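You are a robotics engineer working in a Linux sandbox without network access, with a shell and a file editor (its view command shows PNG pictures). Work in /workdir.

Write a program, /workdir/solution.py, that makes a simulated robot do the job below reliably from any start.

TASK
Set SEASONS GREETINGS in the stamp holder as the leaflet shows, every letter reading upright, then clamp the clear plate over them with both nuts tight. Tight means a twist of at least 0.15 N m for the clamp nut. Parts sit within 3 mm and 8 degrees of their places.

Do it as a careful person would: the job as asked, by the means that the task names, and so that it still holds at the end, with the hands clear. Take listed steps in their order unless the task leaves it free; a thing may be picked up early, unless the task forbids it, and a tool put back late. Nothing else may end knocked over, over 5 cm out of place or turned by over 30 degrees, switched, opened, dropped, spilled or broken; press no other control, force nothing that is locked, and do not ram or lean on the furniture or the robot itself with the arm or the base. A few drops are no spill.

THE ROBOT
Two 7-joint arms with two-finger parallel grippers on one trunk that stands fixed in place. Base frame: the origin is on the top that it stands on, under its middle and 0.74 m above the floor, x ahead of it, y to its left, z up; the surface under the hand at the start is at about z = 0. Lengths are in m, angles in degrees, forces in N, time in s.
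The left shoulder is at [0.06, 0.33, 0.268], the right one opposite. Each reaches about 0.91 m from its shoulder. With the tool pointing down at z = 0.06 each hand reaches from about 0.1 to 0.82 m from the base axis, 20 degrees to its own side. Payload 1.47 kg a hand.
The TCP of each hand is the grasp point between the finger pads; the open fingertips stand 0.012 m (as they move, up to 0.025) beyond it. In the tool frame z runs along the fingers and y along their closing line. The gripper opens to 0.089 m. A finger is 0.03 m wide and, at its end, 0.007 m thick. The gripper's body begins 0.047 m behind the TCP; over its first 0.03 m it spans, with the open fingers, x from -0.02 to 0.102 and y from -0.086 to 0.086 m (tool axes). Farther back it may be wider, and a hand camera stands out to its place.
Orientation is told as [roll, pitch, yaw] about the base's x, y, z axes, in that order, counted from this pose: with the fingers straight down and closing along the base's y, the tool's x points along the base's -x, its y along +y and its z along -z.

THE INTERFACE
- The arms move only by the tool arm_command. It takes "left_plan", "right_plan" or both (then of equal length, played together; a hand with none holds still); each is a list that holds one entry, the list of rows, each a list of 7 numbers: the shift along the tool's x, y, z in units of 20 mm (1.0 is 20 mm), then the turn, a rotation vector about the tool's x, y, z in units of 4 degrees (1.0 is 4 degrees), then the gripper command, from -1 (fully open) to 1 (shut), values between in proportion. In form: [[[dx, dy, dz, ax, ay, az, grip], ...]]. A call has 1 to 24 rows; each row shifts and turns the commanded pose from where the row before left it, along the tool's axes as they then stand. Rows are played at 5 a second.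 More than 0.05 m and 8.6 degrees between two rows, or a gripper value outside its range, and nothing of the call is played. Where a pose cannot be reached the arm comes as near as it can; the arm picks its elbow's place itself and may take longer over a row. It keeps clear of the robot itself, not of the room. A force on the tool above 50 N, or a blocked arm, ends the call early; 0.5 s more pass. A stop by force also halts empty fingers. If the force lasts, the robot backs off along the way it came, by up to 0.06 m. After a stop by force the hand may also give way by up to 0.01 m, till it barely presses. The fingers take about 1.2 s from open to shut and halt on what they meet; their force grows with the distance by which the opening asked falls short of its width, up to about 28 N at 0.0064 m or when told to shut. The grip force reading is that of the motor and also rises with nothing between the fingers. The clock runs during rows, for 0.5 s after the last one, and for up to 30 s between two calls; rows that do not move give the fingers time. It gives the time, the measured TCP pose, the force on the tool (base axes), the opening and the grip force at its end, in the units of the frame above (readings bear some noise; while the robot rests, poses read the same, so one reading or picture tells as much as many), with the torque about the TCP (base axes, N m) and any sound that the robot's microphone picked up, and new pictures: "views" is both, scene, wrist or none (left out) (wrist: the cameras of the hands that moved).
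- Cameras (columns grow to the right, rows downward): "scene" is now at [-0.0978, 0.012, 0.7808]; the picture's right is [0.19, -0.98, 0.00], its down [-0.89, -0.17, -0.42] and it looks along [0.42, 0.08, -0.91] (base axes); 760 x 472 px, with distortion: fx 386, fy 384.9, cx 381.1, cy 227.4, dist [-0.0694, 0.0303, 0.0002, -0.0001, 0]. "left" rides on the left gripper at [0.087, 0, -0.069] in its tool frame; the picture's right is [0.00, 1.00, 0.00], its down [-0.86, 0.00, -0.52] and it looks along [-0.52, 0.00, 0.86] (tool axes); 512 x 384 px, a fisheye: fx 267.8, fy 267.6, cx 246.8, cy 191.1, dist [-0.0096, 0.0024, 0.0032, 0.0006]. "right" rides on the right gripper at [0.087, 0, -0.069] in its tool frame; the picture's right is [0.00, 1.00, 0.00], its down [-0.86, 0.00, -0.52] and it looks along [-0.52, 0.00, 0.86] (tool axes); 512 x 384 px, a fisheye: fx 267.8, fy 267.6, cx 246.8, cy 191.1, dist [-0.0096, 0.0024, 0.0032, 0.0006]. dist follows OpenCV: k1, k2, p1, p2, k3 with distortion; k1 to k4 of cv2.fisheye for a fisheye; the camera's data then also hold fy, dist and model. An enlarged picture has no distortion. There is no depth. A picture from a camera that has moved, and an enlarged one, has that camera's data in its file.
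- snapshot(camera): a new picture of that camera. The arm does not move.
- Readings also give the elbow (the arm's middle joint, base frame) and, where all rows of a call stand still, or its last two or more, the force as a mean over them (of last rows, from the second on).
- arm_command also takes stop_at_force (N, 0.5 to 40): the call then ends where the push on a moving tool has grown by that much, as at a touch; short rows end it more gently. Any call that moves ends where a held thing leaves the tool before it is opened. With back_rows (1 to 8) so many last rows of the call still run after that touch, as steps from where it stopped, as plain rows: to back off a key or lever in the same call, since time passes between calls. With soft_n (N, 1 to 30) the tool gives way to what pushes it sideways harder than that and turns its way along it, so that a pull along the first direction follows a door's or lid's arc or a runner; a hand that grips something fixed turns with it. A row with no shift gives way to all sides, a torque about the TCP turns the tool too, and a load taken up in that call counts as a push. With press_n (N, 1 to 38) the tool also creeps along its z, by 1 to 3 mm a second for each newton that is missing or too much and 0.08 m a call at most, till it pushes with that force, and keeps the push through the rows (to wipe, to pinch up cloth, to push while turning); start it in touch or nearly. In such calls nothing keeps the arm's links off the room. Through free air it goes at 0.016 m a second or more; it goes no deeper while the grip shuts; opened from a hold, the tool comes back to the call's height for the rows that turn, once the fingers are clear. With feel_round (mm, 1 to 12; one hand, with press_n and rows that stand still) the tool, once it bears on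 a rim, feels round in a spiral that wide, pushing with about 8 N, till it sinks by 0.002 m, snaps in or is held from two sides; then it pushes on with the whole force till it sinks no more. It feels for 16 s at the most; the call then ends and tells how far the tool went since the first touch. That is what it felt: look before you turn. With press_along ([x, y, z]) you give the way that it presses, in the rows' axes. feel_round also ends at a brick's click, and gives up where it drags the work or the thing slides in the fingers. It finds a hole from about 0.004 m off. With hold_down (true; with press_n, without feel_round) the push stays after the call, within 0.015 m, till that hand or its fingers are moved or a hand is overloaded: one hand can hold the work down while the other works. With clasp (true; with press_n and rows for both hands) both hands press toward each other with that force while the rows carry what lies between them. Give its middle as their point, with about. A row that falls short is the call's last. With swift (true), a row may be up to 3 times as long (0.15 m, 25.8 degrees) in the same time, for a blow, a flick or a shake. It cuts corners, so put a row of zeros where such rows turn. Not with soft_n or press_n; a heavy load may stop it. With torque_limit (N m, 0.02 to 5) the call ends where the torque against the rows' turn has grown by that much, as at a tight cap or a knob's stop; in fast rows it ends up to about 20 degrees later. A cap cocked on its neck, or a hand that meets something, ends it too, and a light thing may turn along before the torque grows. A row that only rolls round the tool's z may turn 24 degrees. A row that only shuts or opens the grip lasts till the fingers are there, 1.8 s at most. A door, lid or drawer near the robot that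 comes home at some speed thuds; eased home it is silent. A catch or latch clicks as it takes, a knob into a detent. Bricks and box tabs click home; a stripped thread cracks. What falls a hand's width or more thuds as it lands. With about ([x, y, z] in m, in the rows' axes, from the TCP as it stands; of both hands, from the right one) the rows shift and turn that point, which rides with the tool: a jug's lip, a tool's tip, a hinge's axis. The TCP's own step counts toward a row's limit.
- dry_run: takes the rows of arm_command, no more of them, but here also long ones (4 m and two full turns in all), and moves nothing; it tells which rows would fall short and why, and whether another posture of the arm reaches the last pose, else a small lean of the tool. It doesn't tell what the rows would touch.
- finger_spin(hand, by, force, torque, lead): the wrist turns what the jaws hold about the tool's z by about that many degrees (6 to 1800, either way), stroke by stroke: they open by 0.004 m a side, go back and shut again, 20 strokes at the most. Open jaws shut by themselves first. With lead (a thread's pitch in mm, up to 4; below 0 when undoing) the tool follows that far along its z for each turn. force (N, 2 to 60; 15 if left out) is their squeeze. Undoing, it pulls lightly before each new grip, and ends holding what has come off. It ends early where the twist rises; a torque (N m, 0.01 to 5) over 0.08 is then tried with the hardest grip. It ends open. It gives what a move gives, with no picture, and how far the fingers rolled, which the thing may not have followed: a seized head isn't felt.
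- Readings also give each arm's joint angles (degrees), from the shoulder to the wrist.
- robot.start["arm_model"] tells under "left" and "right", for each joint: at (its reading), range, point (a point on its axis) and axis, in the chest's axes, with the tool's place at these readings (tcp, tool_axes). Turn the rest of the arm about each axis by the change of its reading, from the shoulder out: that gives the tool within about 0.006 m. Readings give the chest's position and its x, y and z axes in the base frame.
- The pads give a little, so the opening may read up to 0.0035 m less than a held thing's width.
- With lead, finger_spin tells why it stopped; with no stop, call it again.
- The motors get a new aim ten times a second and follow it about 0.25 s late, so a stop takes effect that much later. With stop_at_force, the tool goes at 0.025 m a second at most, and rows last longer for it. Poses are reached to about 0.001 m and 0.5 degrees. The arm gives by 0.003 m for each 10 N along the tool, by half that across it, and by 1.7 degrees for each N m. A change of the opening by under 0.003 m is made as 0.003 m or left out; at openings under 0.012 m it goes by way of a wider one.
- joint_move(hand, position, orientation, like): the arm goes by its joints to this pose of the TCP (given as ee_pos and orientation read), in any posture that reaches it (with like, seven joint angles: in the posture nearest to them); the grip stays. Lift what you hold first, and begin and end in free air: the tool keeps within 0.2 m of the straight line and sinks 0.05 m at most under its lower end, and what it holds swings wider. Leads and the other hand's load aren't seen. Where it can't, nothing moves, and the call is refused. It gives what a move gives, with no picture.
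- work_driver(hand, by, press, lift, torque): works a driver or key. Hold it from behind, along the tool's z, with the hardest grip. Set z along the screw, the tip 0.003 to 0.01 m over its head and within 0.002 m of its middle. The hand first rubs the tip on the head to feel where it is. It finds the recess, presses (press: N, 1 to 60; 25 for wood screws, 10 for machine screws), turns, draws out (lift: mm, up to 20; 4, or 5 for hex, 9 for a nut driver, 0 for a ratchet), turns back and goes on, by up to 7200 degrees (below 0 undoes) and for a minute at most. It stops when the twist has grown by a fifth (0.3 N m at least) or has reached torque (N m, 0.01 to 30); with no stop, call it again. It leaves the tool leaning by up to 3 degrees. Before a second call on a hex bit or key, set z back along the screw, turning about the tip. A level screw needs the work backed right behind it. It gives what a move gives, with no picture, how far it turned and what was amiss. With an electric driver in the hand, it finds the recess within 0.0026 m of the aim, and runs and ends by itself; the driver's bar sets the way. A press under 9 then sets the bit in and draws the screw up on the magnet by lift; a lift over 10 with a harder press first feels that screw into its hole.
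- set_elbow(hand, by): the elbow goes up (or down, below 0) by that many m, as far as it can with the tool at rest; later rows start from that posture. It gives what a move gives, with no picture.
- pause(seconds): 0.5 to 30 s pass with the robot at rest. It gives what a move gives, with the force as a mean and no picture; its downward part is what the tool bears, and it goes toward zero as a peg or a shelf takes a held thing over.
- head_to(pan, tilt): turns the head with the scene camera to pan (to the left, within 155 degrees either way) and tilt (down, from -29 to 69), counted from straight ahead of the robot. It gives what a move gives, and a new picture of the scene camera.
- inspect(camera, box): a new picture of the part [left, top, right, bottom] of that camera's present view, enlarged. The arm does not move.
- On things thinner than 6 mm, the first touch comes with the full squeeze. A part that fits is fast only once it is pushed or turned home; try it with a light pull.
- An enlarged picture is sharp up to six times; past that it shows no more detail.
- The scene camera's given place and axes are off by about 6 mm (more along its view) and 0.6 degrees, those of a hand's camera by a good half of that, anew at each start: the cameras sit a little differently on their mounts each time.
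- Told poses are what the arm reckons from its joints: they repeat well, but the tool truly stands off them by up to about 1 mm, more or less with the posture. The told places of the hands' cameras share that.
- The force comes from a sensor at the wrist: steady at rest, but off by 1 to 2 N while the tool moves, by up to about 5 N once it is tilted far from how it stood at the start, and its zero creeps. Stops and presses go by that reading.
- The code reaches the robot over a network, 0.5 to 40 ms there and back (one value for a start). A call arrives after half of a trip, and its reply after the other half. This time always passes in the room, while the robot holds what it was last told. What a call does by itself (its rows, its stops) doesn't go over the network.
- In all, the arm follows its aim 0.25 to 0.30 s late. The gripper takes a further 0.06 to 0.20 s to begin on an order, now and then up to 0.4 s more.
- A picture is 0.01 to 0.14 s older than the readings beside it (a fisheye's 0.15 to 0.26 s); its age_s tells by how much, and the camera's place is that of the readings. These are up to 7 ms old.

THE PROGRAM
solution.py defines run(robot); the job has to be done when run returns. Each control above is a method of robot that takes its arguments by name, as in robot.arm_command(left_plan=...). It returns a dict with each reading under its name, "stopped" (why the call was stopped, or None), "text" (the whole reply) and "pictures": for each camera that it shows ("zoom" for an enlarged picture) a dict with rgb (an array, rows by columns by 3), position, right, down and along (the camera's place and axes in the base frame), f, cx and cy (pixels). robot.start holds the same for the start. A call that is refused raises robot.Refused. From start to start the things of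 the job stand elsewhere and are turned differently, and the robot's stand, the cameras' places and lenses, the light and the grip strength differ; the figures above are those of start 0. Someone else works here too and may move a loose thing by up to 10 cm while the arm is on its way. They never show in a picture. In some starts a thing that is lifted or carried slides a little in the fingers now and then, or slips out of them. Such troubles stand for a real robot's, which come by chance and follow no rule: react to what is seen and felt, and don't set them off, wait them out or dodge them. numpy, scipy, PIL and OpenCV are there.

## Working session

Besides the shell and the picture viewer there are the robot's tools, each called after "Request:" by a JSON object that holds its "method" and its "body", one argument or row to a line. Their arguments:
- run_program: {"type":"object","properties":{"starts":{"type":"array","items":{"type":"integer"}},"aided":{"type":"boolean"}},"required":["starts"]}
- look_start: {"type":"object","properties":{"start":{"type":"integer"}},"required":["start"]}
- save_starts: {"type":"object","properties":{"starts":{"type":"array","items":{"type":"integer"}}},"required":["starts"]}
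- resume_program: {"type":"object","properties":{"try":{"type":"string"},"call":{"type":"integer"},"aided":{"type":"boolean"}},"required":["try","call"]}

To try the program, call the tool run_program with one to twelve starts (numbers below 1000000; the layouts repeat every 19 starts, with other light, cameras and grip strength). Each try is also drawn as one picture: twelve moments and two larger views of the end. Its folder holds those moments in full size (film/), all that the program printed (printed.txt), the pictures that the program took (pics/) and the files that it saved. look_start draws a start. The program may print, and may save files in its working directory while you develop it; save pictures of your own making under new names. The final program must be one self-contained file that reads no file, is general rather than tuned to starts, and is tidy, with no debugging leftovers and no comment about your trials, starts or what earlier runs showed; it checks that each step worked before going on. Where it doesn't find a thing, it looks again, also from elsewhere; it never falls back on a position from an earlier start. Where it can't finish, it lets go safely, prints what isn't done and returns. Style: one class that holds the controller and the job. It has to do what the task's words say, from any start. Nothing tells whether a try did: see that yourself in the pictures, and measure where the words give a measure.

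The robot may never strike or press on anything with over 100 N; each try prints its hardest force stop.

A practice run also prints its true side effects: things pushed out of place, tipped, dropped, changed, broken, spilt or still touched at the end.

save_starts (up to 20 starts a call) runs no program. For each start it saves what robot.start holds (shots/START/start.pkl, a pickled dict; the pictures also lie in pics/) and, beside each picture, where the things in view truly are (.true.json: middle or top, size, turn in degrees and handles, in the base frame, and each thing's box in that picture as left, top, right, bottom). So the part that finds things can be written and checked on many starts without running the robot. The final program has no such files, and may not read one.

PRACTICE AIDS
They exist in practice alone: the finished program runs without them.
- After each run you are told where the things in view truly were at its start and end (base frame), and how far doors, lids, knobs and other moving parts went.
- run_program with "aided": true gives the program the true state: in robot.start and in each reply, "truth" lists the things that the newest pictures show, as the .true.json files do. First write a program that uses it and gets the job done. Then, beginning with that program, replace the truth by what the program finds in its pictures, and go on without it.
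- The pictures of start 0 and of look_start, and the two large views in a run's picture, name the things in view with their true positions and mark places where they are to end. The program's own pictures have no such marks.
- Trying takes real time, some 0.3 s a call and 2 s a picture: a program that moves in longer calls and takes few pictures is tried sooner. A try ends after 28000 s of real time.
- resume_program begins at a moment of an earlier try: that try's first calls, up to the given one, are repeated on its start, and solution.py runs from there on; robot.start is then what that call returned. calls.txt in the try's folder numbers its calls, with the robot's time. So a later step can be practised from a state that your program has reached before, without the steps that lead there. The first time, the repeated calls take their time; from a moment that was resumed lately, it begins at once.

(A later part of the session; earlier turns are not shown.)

```bash
cd /workdir; cat src/d_pictures.py src/d_search.py
```

```text
# ------------------------------------------------------------------------------------ pictures
# A view is a pinhole picture: its image, the camera's pose, focal length f and centre, and the
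# boxes that block its sight.

def camera_pose(picture):
    pose = frame(np.multiply(picture["position"], 1000))
    pose[:3, :3] = Rotation.from_matrix(np.transpose([picture[axis] for axis in ("right", "down", "along")])).as_matrix()
    return pose


def project(view, points):
    local = (np.asarray(points, float) - view.pose[:3, 3]) @ view.pose[:3, :3]
    return local[..., :2] / np.maximum(local[..., 2:], 1.0) * view.f + view.centre


def along_sight(view, point, height):
    """The point at that height which the view shows at the same pixel."""
    eye = view.pose[:3, 3]
    return eye + (point - eye) * (height - eye[2]) / (point[2] - eye[2])


def point_at(view, pixel, height):
    ahead = moved(view.pose, np.append((pixel - view.centre) / view.f, 1.0))
    return along_sight(view, ahead, height)


def pixel_size(view, point):
    return float((point - view.pose[:3, 3]) @ view.pose[:3, 2]) / view.f


def in_picture(view, pixels, margin=2):
    height, width = view.image.shape[:2]
    return np.all((pixels > margin) & (pixels < (width - 1 - margin, height - 1 - margin)), axis=-1)


def shows(view, points):
    return in_picture(view, project(view, points)) & ~hidden(points, view.pose[:3, 3], view.blockers)


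def without(view, solids):
    """The view with what these boxes cover painted out."""
    image = view.image.copy()
    for corners in corners_of(solids):
        outline = cv2.convexHull(np.clip(project(view, corners), -1e4, 1e4).astype(np.int32))
        cv2.fillConvexPoly(image, outline, (np.nan,) * 3)
    return SimpleNamespace(**{**vars(view), "image": image, "blockers": np.vstack([view.blockers, solids])})


def colours_at(image, pixels):
    grid = pixels.astype(np.float32).reshape(len(pixels), -1, 2)
    values = cv2.remap(image, grid[..., 0], grid[..., 1], cv2.INTER_LINEAR, borderMode=cv2.BORDER_REPLICATE)
    return values.reshape(pixels.shape[:-1] + image.shape[2:])


def plane_points(pose, half, step):
    """A grid on a pose's xy plane; as in a picture from above, rows run along -x, columns along -y."""
    x, y = (np.arange(round(h / step), -round(h / step) - 1, -1) * step for h in half)
    return moved(pose, np.stack(np.broadcast_arrays(x[:, None], y[None], 0.0), axis=-1))


def flattened(view, points):
    """The picture as it falls on a grid of points."""
    pixels = project(view, points)
    row, column = len(pixels) // 2, pixels.shape[1] // 2
    stride = np.linalg.norm(pixels[row, column] - pixels[row, column - 1])
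    image = cv2.GaussianBlur(view.image, (0, 0), 0.4 * stride) if stride > 1.5 else view.image
    return colours_at(image, pixels)


def find_edges(view, points, directions, reach):
    """The picture's edge nearest to each point: its pixel, its normal and how far it is trusted."""
    size = pixel_size(view, points.mean(axis=0))
    reach = max(reach / size, 1.5)
    step = max(0.5, reach / 12, 0.12 / size)
    pixels = project(view, points)
    tangents = unit(project(view, points + 0.1 * directions) - pixels)
    normals = tangents[:, ::-1] * (1, -1)
    count = math.ceil(reach / step) + 3
    offsets = np.arange(-count, count + 1) * step
    line = pixels[:, None] + normals[:, None] * offsets[:, None]
    spread = max(1.0, 0.3 / size)
    profile = sum(colours_at(view.image, line + tangents[:, None] * spread * k) for k in (-1, 0, 1))
    profile = np.log(profile / 3 + 20)
    slope = np.linalg.norm(profile[:, 4:] + profile[:, 3:-1] - profile[:, 1:-3] - profile[:, :-4], axis=2) / 2
    slope = np.nan_to_num(slope)
    inner, offsets = slope[:, 1:-1], offsets[3:-3]
    peaks = (inner >= slope[:, 2:]) & (inner >= slope[:, :-2])
    best = np.argmax(peaks * np.sqrt(np.minimum(inner, 0.4)) * np.exp(-(offsets / reach) ** 2), axis=1)
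    rows = np.arange(len(points))
    before, at, after = slope[rows, best], slope[rows, best + 1], slope[rows, best + 2]
    fraction = np.clip(0.5 * (before - after) / (before - 2 * at + after - 1e-9), -1, 1)
    found = pixels + normals * (offsets[best] + step * fraction)[:, None]
    return found, normals, np.clip((at * peaks[rows, best] - 0.015) / 0.06, 0, 1)


def match_edges(view, shape, pose, reach):
    """The share of a shape that the view shows, those points, and the picture's edges nearest to them."""
    points, directions = seen_edges(shape, pose, view.pose[:3, 3])
    shown = shows(view, moved(pose, points))
    if shown.sum() < 12:
        return None
    points, directions = points[shown], directions[shown] @ pose[:3, :3].T
    return (shown.mean(), points, *find_edges(view, moved(pose, points), directions, reach))


def fit_shape(view, shape, pose, reaches, sigmas, anchor=None, axes=np.eye(4)):
    """Lay a shape's edges on those of a view.

    The sigmas tell how far the shape may shift along and turn about the given axes, counted from
    the anchor.  Gives the pose and its support: the share of the shape's edges that the picture bears
    out, in the direction where that share is least.
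    """
    anchor = pose if anchor is None else anchor
    eye, camera = view.pose[:3, 3], view.pose[:3, :3]
    size = pixel_size(view, pose[:3, 3])
    noise = 0.12 + 0.4 * size
    stiffness = np.kron(np.eye(2), axes[:3, :3].T) / np.asarray(sigmas, float)[:, None]
    for reach in reaches:
        matches = match_edges(view, shape, pose, reach)
        if matches is None:
            return pose, 0.0
        share, points, found, normals, trust = matches
        for _ in range(3):
            world = moved(pose, points)
            local = (world - eye) @ camera
            error = np.sum((project(view, world) - found) * normals, axis=1) * size
            slant = -np.sum(normals * local[:, :2], axis=1) / local[:, 2]
            pull = np.column_stack([normals, slant]) @ camera.T * (view.f * size / local[:, 2:])
            jacobian = np.hstack([pull, np.radians(np.cross(world - pose[:3, 3], pull))])
            weight = trust / (1 + (error / max(noise, reach / 3)) ** 2) / (2 * noise) ** 2
            strain = stiffness @ np.r_[(pose - anchor)[:3, 3], rotation_vector(pose @ inverse(anchor))]
            step = -np.linalg.solve(jacobian.T * weight @ jacobian + stiffness.T @ stiffness,
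                                    jacobian.T @ (weight * error) + stiffness.T @ strain)
            pose = placed(frame(turn=step[3:]) @ pose, pose[:3, 3] + step[:3])
    borne = trust * np.exp(-(error / (2 * noise)) ** 2)
    weakest = np.linalg.eigvals(np.linalg.solve(normals.T @ normals + 1e-3 * np.eye(2),
                                                normals.T * borne @ normals)).real.min()
    return pose, float(weakest * min(1, 0.25 + share))


def calibrate(views, shape, seen_poses, pose, mount_sigmas, pose_sigmas):
    """How a camera sits on its mount, and the shape's pose, from where each view alone shows the shape."""
    matches = [match_edges(view, shape, seen, 0.8) for view, seen in zip(views, seen_poses)]
    sigmas = np.r_[mount_sigmas, pose_sigmas, np.full(3 * len(views), 0.05)]

    def errors(values):
        mount, place = frame(values[:3], values[3:6]), pose @ frame(values[6:9], values[9:12])
        result = [values / sigmas]
        for view, shift, (_, points, found, normals, trust) in zip(views, values[12:].reshape(-1, 3), matches):
            camera = SimpleNamespace(pose=frame(shift) @ view.pose @ mount, f=view.f, centre=view.centre)
            miss = np.sum((project(camera, moved(place, points)) - found) * normals, axis=1)
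            result.append(trust * miss)
        return np.concatenate(result)

    values = least_squares(errors, np.zeros(len(sigmas)), x_scale="jac", max_nfev=10).x
    values = least_squares(errors, values, loss="soft_l1", x_scale="jac", max_nfev=15).x
    return frame(values[:3], values[3:6]), pose @ frame(values[6:9], values[9:12])


# ------------------------------------------------------------------------------ finding things

def hues(image):
    """How red and how yellow each pixel is."""
    logs = np.log(cv2.GaussianBlur(image, (0, 0), 1.0) + 4)
    return logs[..., 0] - logs[..., 1], logs[..., 1] - logs[..., 2]


def coloured_like(kind, image):
    red, yellow = hues(image)
    if kind == "nut":
        return (yellow - red > 0.36) & (red > -0.06) & (red < 0.6)
    if kind == "peg":
        return (red > 0) & (yellow > 0.08) & (yellow < 0.75) & (yellow > red - 0.02)
    return (red > 0.17) & (red < 0.62) & (yellow > 0.05) & (yellow < red + 0.04)


def patches(mask, least):
    """The pixels (column, row) of each connected patch of a mask that has that many."""
    count, labels, stats, _ = cv2.connectedComponentsWithStats(mask.astype(np.uint8))
    found = []
    for label in range(1, count):
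        left, top, width, height, area = stats[label]
        if area >= least:
            found.append(np.argwhere(labels[top:top + height, left:left + width] == label)[:, ::-1] + (left, top))
    return found


def resampled(view, point, size, half):
    """The part of a view that lies round a point, with pixels of the given size."""
    scale = pixel_size(view, point) / size
    image = cv2.GaussianBlur(view.image, (0, 0), 0.4 / scale) if scale < 0.7 else view.image
    shift = np.asarray(half) - scale * project(view, point)
    image = cv2.warpAffine(image, np.c_[scale * np.eye(2), shift], (2 * half[0] + 1, 2 * half[1] + 1),
                           borderMode=cv2.BORDER_REPLICATE)
    return SimpleNamespace(image=image, pose=view.pose, f=view.f * scale, centre=view.centre * scale + shift)


def edge_evidence(image):
    """For eight directions of an edge's normal: how clearly each pixel has such an edge, from 0 to 1."""
    logs = np.log(image + 20)
    right, down = (cv2.Sobel(logs, cv2.CV_32F, *order) / 8 for order in ((1, 0), (0, 1)))
    slopes = np.array([np.linalg.norm(right * math.cos(turn) + down * math.sin(turn), axis=2)
                       for turn in np.arange(8) * np.pi / 8])
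    return np.nan_to_num(np.clip((slopes - 1.2 * np.roll(slopes, 4, axis=0) - 0.012) / 0.05, 0, 1))


def search(view, shape, poses, span, kind=None, count=4):
    """Shift each of the poses across the line of sight; gives those whose edges then match best."""
    eye, centre = view.pose[:3, 3], poses[0][:3, 3]
    half = math.ceil(1.3 * np.linalg.norm(shape[0][:, :3], axis=1).max()) + span + 2
    small = resampled(view, centre, 1.0, (half, half))
    maps = [0.5 * (layer + cv2.dilate(layer, np.ones((3, 3)))) - 0.45 for layer in edge_evidence(small.image)]
    maps.append(coloured_like(kind, small.image) - np.float32(1))
    windows = sliding_window_view(np.array(maps), (2 * span + 1, 2 * span + 1), axis=(1, 2))
    inside = KINDS[kind].inside if kind else np.zeros((0, 3))
    found = []
    for pose in poses:
        points, directions = seen_edges(shape, pose, eye)
        world = moved(pose, np.vstack([points, inside]))
        pixels = project(small, world)
        along = project(small, moved(pose, points + directions)) - pixels[:len(points)]
        layers = np.r_[np.round(np.arctan2(along[:, 0], -along[:, 1]) * 8 / np.pi) % 8, [8] * len(inside)]
        corners = np.clip(np.round(pixels) - span, 0, 2 * (half - span))
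        layers, columns, rows = np.c_[layers, corners][shows(view, world)].astype(int).T
        scores = windows[layers, rows, columns].sum(axis=0)
        shift = np.array(np.unravel_index(np.argmax(scores), scores.shape))[::-1] - span
        shift = view.pose[:3, :2] @ shift * pixel_size(small, pose[:3, 3])
        found.append((scores.max(), frame(shift) @ pose))
    return [pose for _, pose in sorted(found, key=lambda entry: -entry[0])[:count]]


def locate(view, shape, poses, span, sigmas, kind=None, count=4, **prior):
    """The best fit of a shape near some poses, and its support."""
    fits = [fit_shape(view, shape, pose, (2.5, 1.8, 1.2, 0.8, 0.6), sigmas, **prior)
            for pose in search(view, shape, poses, span, kind, count)]
    return max(fits, key=lambda fit: fit[1])


def turned_about(pose, turns):
    return [pose @ frame(turn=(0, 0, turn)) for turn in turns]


def brown_bars(view, height, length):
    """The poses, with y along them, of the brown patches that are about that long."""
    mask = cv2.morphologyEx(coloured_like("plate", view.image).astype(np.uint8), cv2.MORPH_OPEN, np.ones((3, 3)))
    found = []
    for pixels in patches(mask, 300):
        outline = cv2.convexHull(pixels)[:, 0]
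        points = np.array([point_at(view, pixel, height)[:2] for pixel in outline], np.float32)
        middle, sides, turn = cv2.minAreaRect(points)
        if 0.8 * length < max(sides) < 1.3 * length and min(sides) < 0.5 * length:
            turn = (turn + 90 * (sides[0] > sides[1]) + 90) % 180 - 90
            found.append(frame((*middle, 0), (0, 0, turn)))
    return found


def find_holder(view, guesses):
    """The jig's pose as this view alone shows it, or None."""
    fits = [locate(view, HOLDER_SHAPE, turned_about(guess, (0, -2, 2, -4, 4)), 24, (9, 9, 6, 0.7, 0.7, 5), count=2)
            for guess in guesses]
    pose, support = max(fits, key=lambda fit: fit[1], default=(None, 0))
    return pose if support > 0.5 else None


def find_leaflet(view, jig):
    """The leaflet's pose, from where its white meets the table's wood, or None."""
    wood = np.clip(sum(hues(view.image)), 0.2, 0.45)
    rim = np.array([(0, y, -1, 0) for y in range(-200, 201, 20)]
                   + [(x, 214 * side, 0, side) for x in range(10, 111, 10) for side in (1, -1)], float)
    outer, inner = (np.c_[rim[:, :2] + away * rim[:, 2:], np.zeros(len(rim)), np.ones(len(rim))] for away in (4, -4))
    shifts = np.array([frame((x, y, 1)) for x in range(120, 221, 2) for y in range(-150, 151, 3)])
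    best, found = 0.1, None
    for turn in np.arange(-9, 9.1, 0.75):
        poses = jig @ shifts @ frame(turn=(0, 0, turn)) @ LEAFLET_LEAN
        outside, inside = (colours_at(wood, project(view, (poses @ points.T)[:, :3].transpose(0, 2, 1)))
                           for points in (outer, inner))
        scores = (outside - inside).mean(axis=1)
        if scores.max() > best:
            best, found = scores.max(), poses[np.argmax(scores)]
    if found is not None:
        found, _ = fit_shape(view, LEAFLET_SHAPE, found, (4, 3, 2), (5, 5, 0.1, 0.1, 0.5, 2))
    return found


def standardised(rows):
    return unit(rows - rows.mean(axis=-1, keepdims=True))


def letter_pictures(step, turns):
    """Every letter at every turn as flattened() would show it, cut to the disc that any turn leaves on a face."""
    half = round(7.5 / step)
    disc = np.hypot(*np.ogrid[-half:half + 1, -half:half + 1]) * step < 7.3
    rows = []
    for loops, turn in itertools.product(GLYPHS.values(), turns):
        fine = np.ones((8 * half + 4, 8 * half + 4), np.float32)
        spin = frame(turn=(0, 0, turn))[:2, :2]
        cv2.fillPoly(fine, [np.round((4 * half + 1.5 - 4 / step * loop @ spin.T)[:, ::-1] * 16).astype(np.int32)
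                            for loop in loops], 0, shift=4)
        rows.append(cv2.GaussianBlur(cv2.resize(fine, disc.shape, interpolation=cv2.INTER_AREA), (0, 0), 0.6)[disc])
    return SimpleNamespace(step=step, half=half, disc=disc, rows=standardised(np.array(rows)),
                           names=list(itertools.product(GLYPHS, turns)))


LETTERS_ANY_WAY = letter_pictures(0.5, range(0, 360, 5))
LETTERS_SQUARE = letter_pictures(0.2, range(0, 360, 90))


def read_letter(view, face, pictures, span):
    """The letter near a level face's middle: its name, the pose of its peg and how well it matches."""
    reach = (pictures.half + span) * pictures.step
    grey = flattened(view, plane_points(face, (reach, reach), pictures.step)).mean(axis=2)
    windows = sliding_window_view(grey, pictures.disc.shape)[:, :, pictures.disc]
    scores = standardised(windows) @ pictures.rows.T
    row, column, index = np.unravel_index(np.argmax(scores), scores.shape)
    letter, turn = pictures.names[index]
    shift = (span - row) * pictures.step, (span - column) * pictures.step
    return letter, face @ frame((*shift, -8), (0, 0, turn)), float(scores.max())


def find_standing_pegs(view):
    height = MAT_TOP + 35
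    size = pixel_size(view, point_at(view, np.array(view.image.shape[1::-1]) / 2, height))
    grey = cv2.GaussianBlur(view.image.mean(axis=2), (0, 0), 0.7)
    ground = cv2.morphologyEx(grey, cv2.MORPH_CLOSE, np.ones((round(2 / size) * 2 + 1,) * 2))
    found = []
    for pixels in patches(grey < 0.55 * ground, 10 / size ** 2):
        if 6 < np.ptp(pixels, axis=0).max() * size < 17:
            face = frame(point_at(view, (pixels.min(axis=0) + pixels.max(axis=0)) / 2, height))
            letter, pose, score = read_letter(view, face, LETTERS_ANY_WAY, 4)
            if score > 0.82 and in_picture(view, project(view, face[:3, 3]), 9 / size):
                pose, support = fit_shape(view, LETTER_SHAPES[letter], pose, (1, 0.7), (2, 2, 0.1, 0.1, 0.1, 4))
                found.append((support, new_part("peg", pose, letter)))
    return found


def find_nut(view, point):
    """A nut in any posture near a point, and its support."""
    flat = max((locate(view, NUT_SHAPE, [frame(point, (turn, 0, 0))], 10, (4, 4, 3, 1, 1, 1), "nut")
                for turn in (0, 180)), key=lambda fit: fit[1])
    tilted = locate(view, NUT_SHAPE, [placed(turn, point) for turn in leanings(10, 180)], 10,
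                    (4, 4, 3, 15, 15, 15), "nut", count=14)
    return tilted if tilted[1] > flat[1] + 0.1 else flat


def find_nuts(view):
    found = []
    for pixels in patches(coloured_like("nut", view.image), 150):
        middle = point_at(view, pixels.mean(axis=0), 12)
        size = pixel_size(view, middle)
        if 120 < len(pixels) * size ** 2 < 900 and in_picture(view, pixels, 1).all():
            pose, support = find_nut(view, middle)
            found.append((support, new_part("nut", pose)))
    return found


def find_plates(view):
    found = []
    for guess in brown_bars(view, 28, 110):
        pose, support = locate(view, PLATE_SHAPE, turned_about(raised(guess, 12), (0, -3, 3)), 12,
                               (6, 6, 4, 2, 2, 5), "plate", count=2)
        found.append((support, new_part("plate", pose)))
    return found


def wooden_corners(view):
    """Where wood-coloured things have corners, each with its strength."""
    middle = point_at(view, np.array(view.image.shape[1::-1]) / 2 - 0.5, 15)
    half = np.array(view.image.shape[1::-1]) * pixel_size(view, middle) / 2
    small = resampled(view, middle, 1.0, half.astype(int))
    wood = cv2.morphologyEx(coloured_like("peg", small.image).astype(np.uint8), cv2.MORPH_OPEN, np.ones((6, 6)))
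    near_wood = cv2.dilate(wood, np.ones((3, 3)))
    lines = np.array([cv2.GaussianBlur(layer * near_wood, (0, 0), 8) for layer in edge_evidence(small.image)])
    strength = np.minimum(lines, np.roll(lines, 4, axis=0)).max(axis=0)
    peaks = np.argwhere((strength >= cv2.dilate(strength, np.ones((25, 25)))) & (strength > 0.03))
    found = [(strength[row, column], point_at(small, np.array([column, row]), 15)) for row, column in peaks
             if in_picture(small, np.array([column, row]), 14)]
    return [(strength, point) for strength, point in found if shows(view, point[None])[0]]


def find_fallen_peg(view, point):
    """A peg in any posture near a point, and its support."""
    middle = frame((0, 0, 9))
    poses = [pose @ middle for turn in leanings(12, 180)
             for pose in turned_about(placed(turn, point), range(0, 90, 18))]
    return locate(view, PEG_SHAPE, poses, 20, (4, 4, 3, 15, 15, 15), "peg", count=12)


def rested(view, jig, part, most):
    """A part's pose, moved along the line of sight by no more than that till it rests on something."""
    pose, centre = part.pose, part.pose[:3, 3]
    if tilt(pose) < 8:
        for seat in moved(jig, KINDS[part.kind].seats):
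            point = along_sight(view, centre, seat[2])
            if np.linalg.norm(point - seat) < 5 and abs(seat[2] - centre[2]) < most:
                return placed(pose, point)
    lowest = corners_of(solids_of(part))[..., 2].min()
    for level in (HOLDER_TOP, RACK_TOP, MAT_TOP, 0):
        point = along_sight(view, centre, centre[2] - lowest + level)
        if abs(floor_under(jig, point) - level) < 0.5 and abs(level - lowest) < most:
            return placed(pose, point)
    return pose
```

```bash
cd /workdir; cat src/e_arm.py; cat dev/tail.py; cat dev/x1.py; cat dev/x4.py; cat dev/build.py; cat dev/sv.py
```

```text
# ---------------------------------------------------------------------------------- kinematics

def arm_geometry(model, reading):
    """An arm's joints and tool in the base frame, at the joint readings that its model is told for."""
    chest = np.eye(4)
    chest[:3, :3] = np.transpose(reading["chest axes"])
    chest[:3, 3] = np.multiply(reading["chest position"], 1000)
    tool = frame(np.multiply(model["tcp"], 1000))
    tool[:3, :3] = Rotation.from_matrix(np.transpose(model["tool_axes"])).as_matrix()
    return SimpleNamespace(points=moved(chest, np.multiply(model["point"], 1000)),
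                           axes=unit(np.array(model["axis"]) @ chest[:3, :3].T), tool=chest @ tool,
                           at=np.array(model["at"]), limits=np.array(model["range"]).T)


def forward(arm, angles):
    """For each row of joint angles: the tool's pose, and a point on and the axis of every joint."""
    motion = np.tile(np.eye(4), (len(angles), 1, 1))
    points, axes = [], []
    for point, axis, turns in zip(arm.points, arm.axes, np.radians(angles - arm.at).T):
        points.append(motion[:, :3, :3] @ point + motion[:, :3, 3])
        axes.append(motion[:, :3, :3] @ axis)
        step = np.tile(np.eye(4), (len(angles), 1, 1))
        step[:, :3, :3] = Rotation.from_rotvec(turns[:, None] * axis).as_matrix()
        step[:, :3, 3] = point - step[:, :3, :3] @ point
        motion = motion @ step
    return motion @ arm.tool, np.stack(points, axis=1), np.stack(axes, axis=1)


def solve(arm, poses):
    """Joint angles with the elbow straight up for each pose, and how far they are from the limits."""
    out = poses[:, :3, 3] - 250 * poses[:, :3, 2] - arm.points[0]
    bearing = np.degrees(np.arctan2(out[:, 1], out[:, 0]))
    yaw = np.degrees(np.arctan2(-poses[:, 0, 1], poses[:, 1, 1]))
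    sense = np.sign(arm.axes[0, 2])
    angles = np.tile([0.0, -10, 0, 125, 0, 60, 0], (len(poses), 1))
    angles[:, 0], angles[:, 6] = sense * bearing, sense * (bearing - yaw) - 180
    free = [0, 1, 3, 4, 5, 6]
    for _ in range(30):
        tools, points, axes = forward(arm, angles)
        turn = np.radians(rotation_vector(poses @ inverse(tools)))
        error = np.hstack([(poses - tools)[:, :3, 3] / 300, turn])
        miss = np.linalg.norm(error, axis=1)
        if miss.max() < 1e-3:
            break
        sway = np.concatenate([np.cross(axes, tools[:, None, :3, 3] - points) / 300, axes], axis=2)[:, free]
        step = np.degrees(np.linalg.solve(sway @ sway.transpose(0, 2, 1) + 1e-3 * np.eye(6),
                                          sway @ error[..., None])[..., 0])
        angles[:, free] += step * 20 / np.maximum(np.abs(step).max(axis=1, keepdims=True), 20)
    angles[:, 6] = (angles[:, 6] + 180) % 360 - 180
    slack = np.minimum(angles - arm.limits[0], arm.limits[1] - angles).min(axis=1)
    slack = np.minimum.reduce([slack, angles[:, 3] - 35, angles[:, 5] - 12, 110 - np.abs(angles[:, 4])])
    return angles, np.where(miss < 5e-3, slack, -100)


def arm_solids(arm, angles, carried):
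    """For each row of joint angles: boxes round the elbow, forearm and wrist, and those the tool carries."""
    tools, points, _ = forward(arm, angles)
    elbow, wrist = points[:, 3], points[:, 5]
    middles = np.stack([elbow, (2 * elbow + wrist) / 3, (elbow + 2 * wrist) / 3, wrist, points[:, 6]], axis=1)
    cubes = np.array([np.diag([half, half, half, 1.0]) for half in (80, 70, 60, 55, 48)])
    return np.concatenate([placed(np.tile(cubes, (len(angles), 1, 1, 1)), middles),
                           tools[:, None] @ carried], axis=1)


def path_is_free(arm, stops, carried, obstacles, margin):
    """Does the arm keep that distance, or what it has at either end, while its joints turn from stop to stop?"""
    path = np.vstack([np.linspace(start, end, 2 + int(np.abs(end - start).max() / 1.5))
                      for start, end in zip(stops, stops[1:])])
    solids = arm_solids(arm, path, carried)
    for members in (solids[:, :-len(carried)], solids[:, -len(carried):]):
        room = clearance(members, obstacles, margin)
        if room.min() < min(room[0], room[-1]) - 2:
            return False
    return True


def routes(start, end, haven):
    """Lists of poses that lead from start to end, the shortest first."""
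    yield [end]
    for height in (30, 70, 150):
        yield [raised(between(start, end, 0.5), height), end]
        yield [raised(start, height), raised(end, height), end]
    for height, shift in itertools.product((0, 60), ((0, 0), (-60, 0), (60, 0), (0, 70), (0, -70))):
        aside = frame((*shift, height))
        yield [aside @ start, aside @ end, end]
        yield [aside @ start, haven, aside @ end, end]
    yield [haven, end]


def grip_merit(tools, widths, obstacles):
    """How good these tool poses are to grip or let go at: upright and with room to spare is best."""
    room = np.full(len(tools), -1.0)
    for width in np.unique(widths):
        chosen = (widths == width) & (tilt(tools) > 110)
        room[chosen] = clearance(tools[chosen, None] @ gripper_solids(width, PLAY), obstacles, 4)
    return np.where(room > 1.2, 0.12 * room - 0.03 * np.sqrt(180 - tilt(tools)), -np.inf)


def varied_best(merit, families, count):
    """The indices of so many of the best, taking from each family in turn."""
    order = np.lexsort((-merit, families))
    order = order[np.isfinite(merit[order])]
    rank = np.arange(len(order)) - np.searchsorted(families[order], families[order])
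    return order[np.lexsort((-merit[order], rank))][:count]


def other_hand(hand):
    return HANDS[1 - HANDS.index(hand)]


# ---- development only
import time as _time, pickle as _pickle, json as _json, os as _os
np.set_printoptions(precision=2, suppress=True, linewidth=200)
_LOG = open('log.txt', 'w'); _N = [0]; _T0 = _time.time(); _JOB = [None]; _VIEWS = {}
def log(*a):
    j = _JOB[0]
    print('%6.1f' % (j.reading['clock'] if j else 0), '%5.0f' % (_time.time() - _T0), 'c%d' % _N[0], *a, file=_LOG, flush=True)
def ps(p): return '%s %s' % (np.round(p[:3, 3], 2), np.round(rotation_vector(p), 1))
def _wrap(name, after=None, before=None):
    f = getattr(StampJob, name, None)
    if f is None: return
    def g(self, *a, **k):
        _JOB[0] = self
        if before: before(self, *a, **k)
        try: r = f(self, *a, **k)
        except Mishap as e:
            if not getattr(e, 'told', 0): log('MISHAP in', name, e); e.told = 1
            raise
        if after: after(self, r, *a, **k)
        return r
    setattr(StampJob, name, g)
def _call(self, r, control, **k):
    _N[0] += 1
    if r.get('stopped'): log('  stopped', control, r['stopped'][:60] if 'as much as was asked' in r['stopped'] else r['stopped'], [self.reading[h + '_ft_force'] for h in HANDS])
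    if 'press_n' in k or control not in ('arm_command', 'inspect', 'joint_move', 'head_to', 'pause') or any(w in r['text'] for w in ('thud', 'crack', 'click', 'heard')): log('  text', ' | '.join(l for l in r['text'].split('\n') if not l.startswith(('left_', 'right_', 'chest', 'head pan', 'clock')))[:500])
    if r.get('truth'): self._truth = r['truth']
_wrap('call', _call)
def _look(self, v, camera, *a, **k):
    v.id = _N[0]
    _pickle.dump(SimpleNamespace(**{**vars(v), 'image': cv2.imencode('.jpg', v.image.astype(np.uint8), [1, 97])[1], 'camera': camera, 'tool': self.tool(camera) if camera in HANDS else None, 'jig': self.jig}), open('v%04d.pkl' % _N[0], 'wb'))
_wrap('look', _look)
def _glide(self, r, hand, target, **k):
    log('  glide', hand, 'err', np.round((self.tool(hand) - target)[:3, 3], 1), np.round(rotation_vector(self.tool(hand) @ inverse(target)), 1), 'z %.1f' % self.tool(hand)[2, 3], 'F', self.reading[hand + '_ft_force'], 'w %.1f' % self.width(hand), '' if r else 'STOP')
_wrap('glide', _glide)
_wrap('travel', lambda self, r, hand, t: log('  travel', hand, np.round(t[:3, 3]), np.round(self.joints(hand))))
def _near(self, pose):
    tr = getattr(self, '_truth', None) or []
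    if isinstance(tr, dict): tr = tr.get('things', [])
    c = moved(pose, (0, 0, -9.5))
    t = min(tr, key=lambda t: np.linalg.norm(np.array(t['centre']) * 1e3 - c), default=None)
    return '' if t is None else 'truth %s d%s yaw %s tilt %s' % (t['name'][-1], np.round(c - np.array(t['centre']) * 1e3, 1), t.get('yaw'), t.get('tilt'))
_wrap('measure', lambda self, r, hand, part: log('measure', part.kind, part.letter, ps(part.pose), 'tilt %.0f' % tilt(part.pose), _near(self, part.pose) if part.kind == 'peg' else ''))
_wrap('sight_held', lambda self, r, goal, *a: log('held', 'shift', ps(inverse(self.held.grip) @ self._g0), 'goal', np.round((r - goal)[:3, 3], 2), _near(self, self.tool(self.held.hand) @ inverse(self.held.grip))), lambda self, *a: setattr(self, '_g0', self.held.grip))
def _plan(self, p, place):
    log('plan', place.letter or place.kind, None if p is None else (p.hand, p.part.letter, np.round(p.part.pose[:3, 3]).tolist(), 'tilt %.0f/%.0f' % (180 - tilt(p.part.pose @ p.grip), 180 - tilt(p.goal @ p.grip)), np.round(inverse(p.grip)[:3, 3], 1).tolist(), 'FINAL' if p.place else ('aside', np.round(p.goal[:3, 3]).tolist(), round(float(tilt(p.goal))))))
_wrap('plan_for', _plan)
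_wrap('calibrate_hand', lambda self, r, hand: log('calib', hand, ps(self.mounts[hand]), 'jig', ps(r)))
_wrap('prepare', lambda self, r: log('prepared', ps(self.mounts['scene']), 'leaflet', ps(inverse(self.jig) @ self.leaflet @ inverse(LEAFLET_LEAN))))
_wrap('survey', lambda self, r: log('survey', ' '.join('%s(%.0f,%.0f,%.0f%s)' % (p.letter or p.kind, *p.pose[:3, 3], ' t%.0f' % tilt(p.pose) if tilt(p.pose) > 5 else '') for p in self.parts if not p.fixed)))
for _n in ('pick', 'put', 'fill', 'reach'): _wrap(_n)
_fit, _locate, _depth = fit_shape, locate, [0]
def _record(name, view, shape, r):
    if not _depth[0] and getattr(view, 'id', None) and view.image.shape[1] < 700:
        log('   ', name, 'v%d' % view.id, 'sup %.2f' % r[1], ps(r[0]))
        pts = seen_edges(shape, r[0], view.pose[:3, 3])[0]; pts = moved(r[0], pts)
        _pickle.dump((view.id, project(view, pts[shows(view, pts)]).astype(np.float32), r[1]), open('fits.pkl', 'ab'))
def fit_shape(view, shape, *a, **k):
    r = _fit(view, shape, *a, **k); _record('fit', view, shape, r); return r
def locate(view, shape, *a, **k):
    _depth[0] += 1
    try: r = _locate(view, shape, *a, **k)
    finally: _depth[0] -= 1
    _record('locate', view, shape, r); return r
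_init = StampJob.__init__
def _init2(self, robot):
    if 'arm_model' not in robot.start or len(robot.start.get('pictures') or {}) < 3:
        st = _pickle.load(open('/workdir/shots/0/start.pkl', 'rb'))
        class R:
            start = {**st, **{k: v for k, v in robot.pause(seconds=0.5).items() if k != 'pictures'}}
            def __getattr__(s, n): return getattr(robot, n)
        return _init(self, R())
    _init(self, robot)
StampJob.__init__ = _init2

def resumed(robot, run):
    import glob, re
    job = StampJob(robot); _JOB[0] = job
    D = glob.glob('/workdir/runs/%s*' % run)[0]
    if _os.path.exists(D + '/prepared.pkl'):
        job.mounts, job.jig, job.leaflet, job.lenses = _pickle.load(open(D + '/prepared.pkl', 'rb'))
    else:
        for f in sorted(glob.glob(D + '/v*.pkl'))[12:]:
            v = _pickle.load(open(f, 'rb')); job.jig = v.jig
            if v.tool is not None: job.mounts[v.camera] = inverse(v.tool @ HAND_CAMERA) @ v.pose
        a = [np.array(t.split(), float) for t in re.findall(r'\[(.*?)\]', [l for l in open(D + '/log.txt') if ' prepared ' in l][0])]
        job.mounts['scene'] = frame(a[0], a[1]); job.leaflet = job.jig @ frame(a[2], a[3]) @ LEAFLET_LEAN
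        job.lenses = {**job.lenses, **job.call('head_to', pan=0, tilt=62)['pictures']}
    _pickle.dump((job.mounts, job.jig, job.leaflet, job.lenses), open('prepared.pkl', 'wb'))
    return job
def assume(job, count):
    for place in PLACES[:count]:
        job.parts.append(new_part(place.kind, job.jig @ place.pose, place.letter)); job.parts[-1].fixed = True
_wrap('prepare', lambda self, r: _pickle.dump((self.mounts, self.jig, self.leaflet, self.lenses), open('prepared.pkl', 'wb')))
def run(robot):
    job = StampJob(robot)
    try:
        job.prepare(); job.survey()
        for place in PLACES[:17]: job.fill(place)
    except Mishap as e: print(e)
def run(robot):
    job = resumed(robot, '013'); assume(job, 16)
    try:
        job.survey()
        job.fill(PLACES[16])
        StampJob.put = put_nut
        job.fill(PLACES[17])
    except Mishap as e: print(e)
def put_nut(self, plan):
    hand, part = plan.hand, plan.part
    if not plan.place: return _put(self, plan)
    entry = KINDS[part.kind].entry
    self.reach(hand, raised(plan.goal, entry + 20) @ self.held.grip, 30)
    goal = self.sight_held(plan.goal, True)
    self.glide(hand, raised(goal, entry + 4) @ self.held.grip)
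    self.glide(hand, raised(goal, entry - 6) @ self.held.grip, step=1, stop_at_force=3)
    log('nut at', ps(self.tool(hand) @ inverse(self.held.grip)), 'goal', ps(goal))
    self.look(hand, goal[:3, 3], 40)
    raise Mishap('stop')
_put = StampJob.put
# python3 dev/build.py [extra dev files...]  -> solution.py
import sys,glob
s=''.join(open(f).read() for f in sorted(glob.glob('/workdir/src/*.py')))
for f in sys.argv[1:]: s+='\n\n'+open(f).read()
compile(s,'solution.py','exec')
open('/workdir/solution.py','w').write(s)
print(len(s.splitlines()),'lines')
# python3 dev/sv.py RUNDIR cols scale id id ...   -> scratch/a.png with fits drawn (id:  plain picture with 'n' suffix)
import sys,pickle,cv2,numpy as np,glob
sys.path.insert(0,'/workdir/dev')
from mont import mont
d=glob.glob('/workdir/runs/'+sys.argv[1]+'*')[0];fits=[]
try:
    f=open(d+'/fits.pkl','rb')
    while 1: fits.append(pickle.load(f))
except Exception: pass
ims=[];z=float(sys.argv[3])
for a in sys.argv[4:]:
    i=int(a.rstrip('n'));v=pickle.load(open(d+'/v%04d.pkl'%i,'rb'));im=cv2.resize(cv2.imdecode(v.image,1),None,fx=z,fy=z,interpolation=cv2.INTER_AREA if z<1 else cv2.INTER_CUBIC)
    if not a.endswith('n'):
        for k,(j,px,s) in enumerate([f for f in fits if f[0]==i][-2:]):
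            for u in px: cv2.circle(im,tuple(int(x) for x in ((u+.5)*z-.5)*16),14,[(0,255,0),(255,0,255)][k],-1,cv2.LINE_AA,4)
    cv2.putText(im,str(i),(3,14),0,.5,(255,255,0),1);ims.append(im)
mont(ims,'/workdir/scratch/a.png',int(sys.argv[2]))
```

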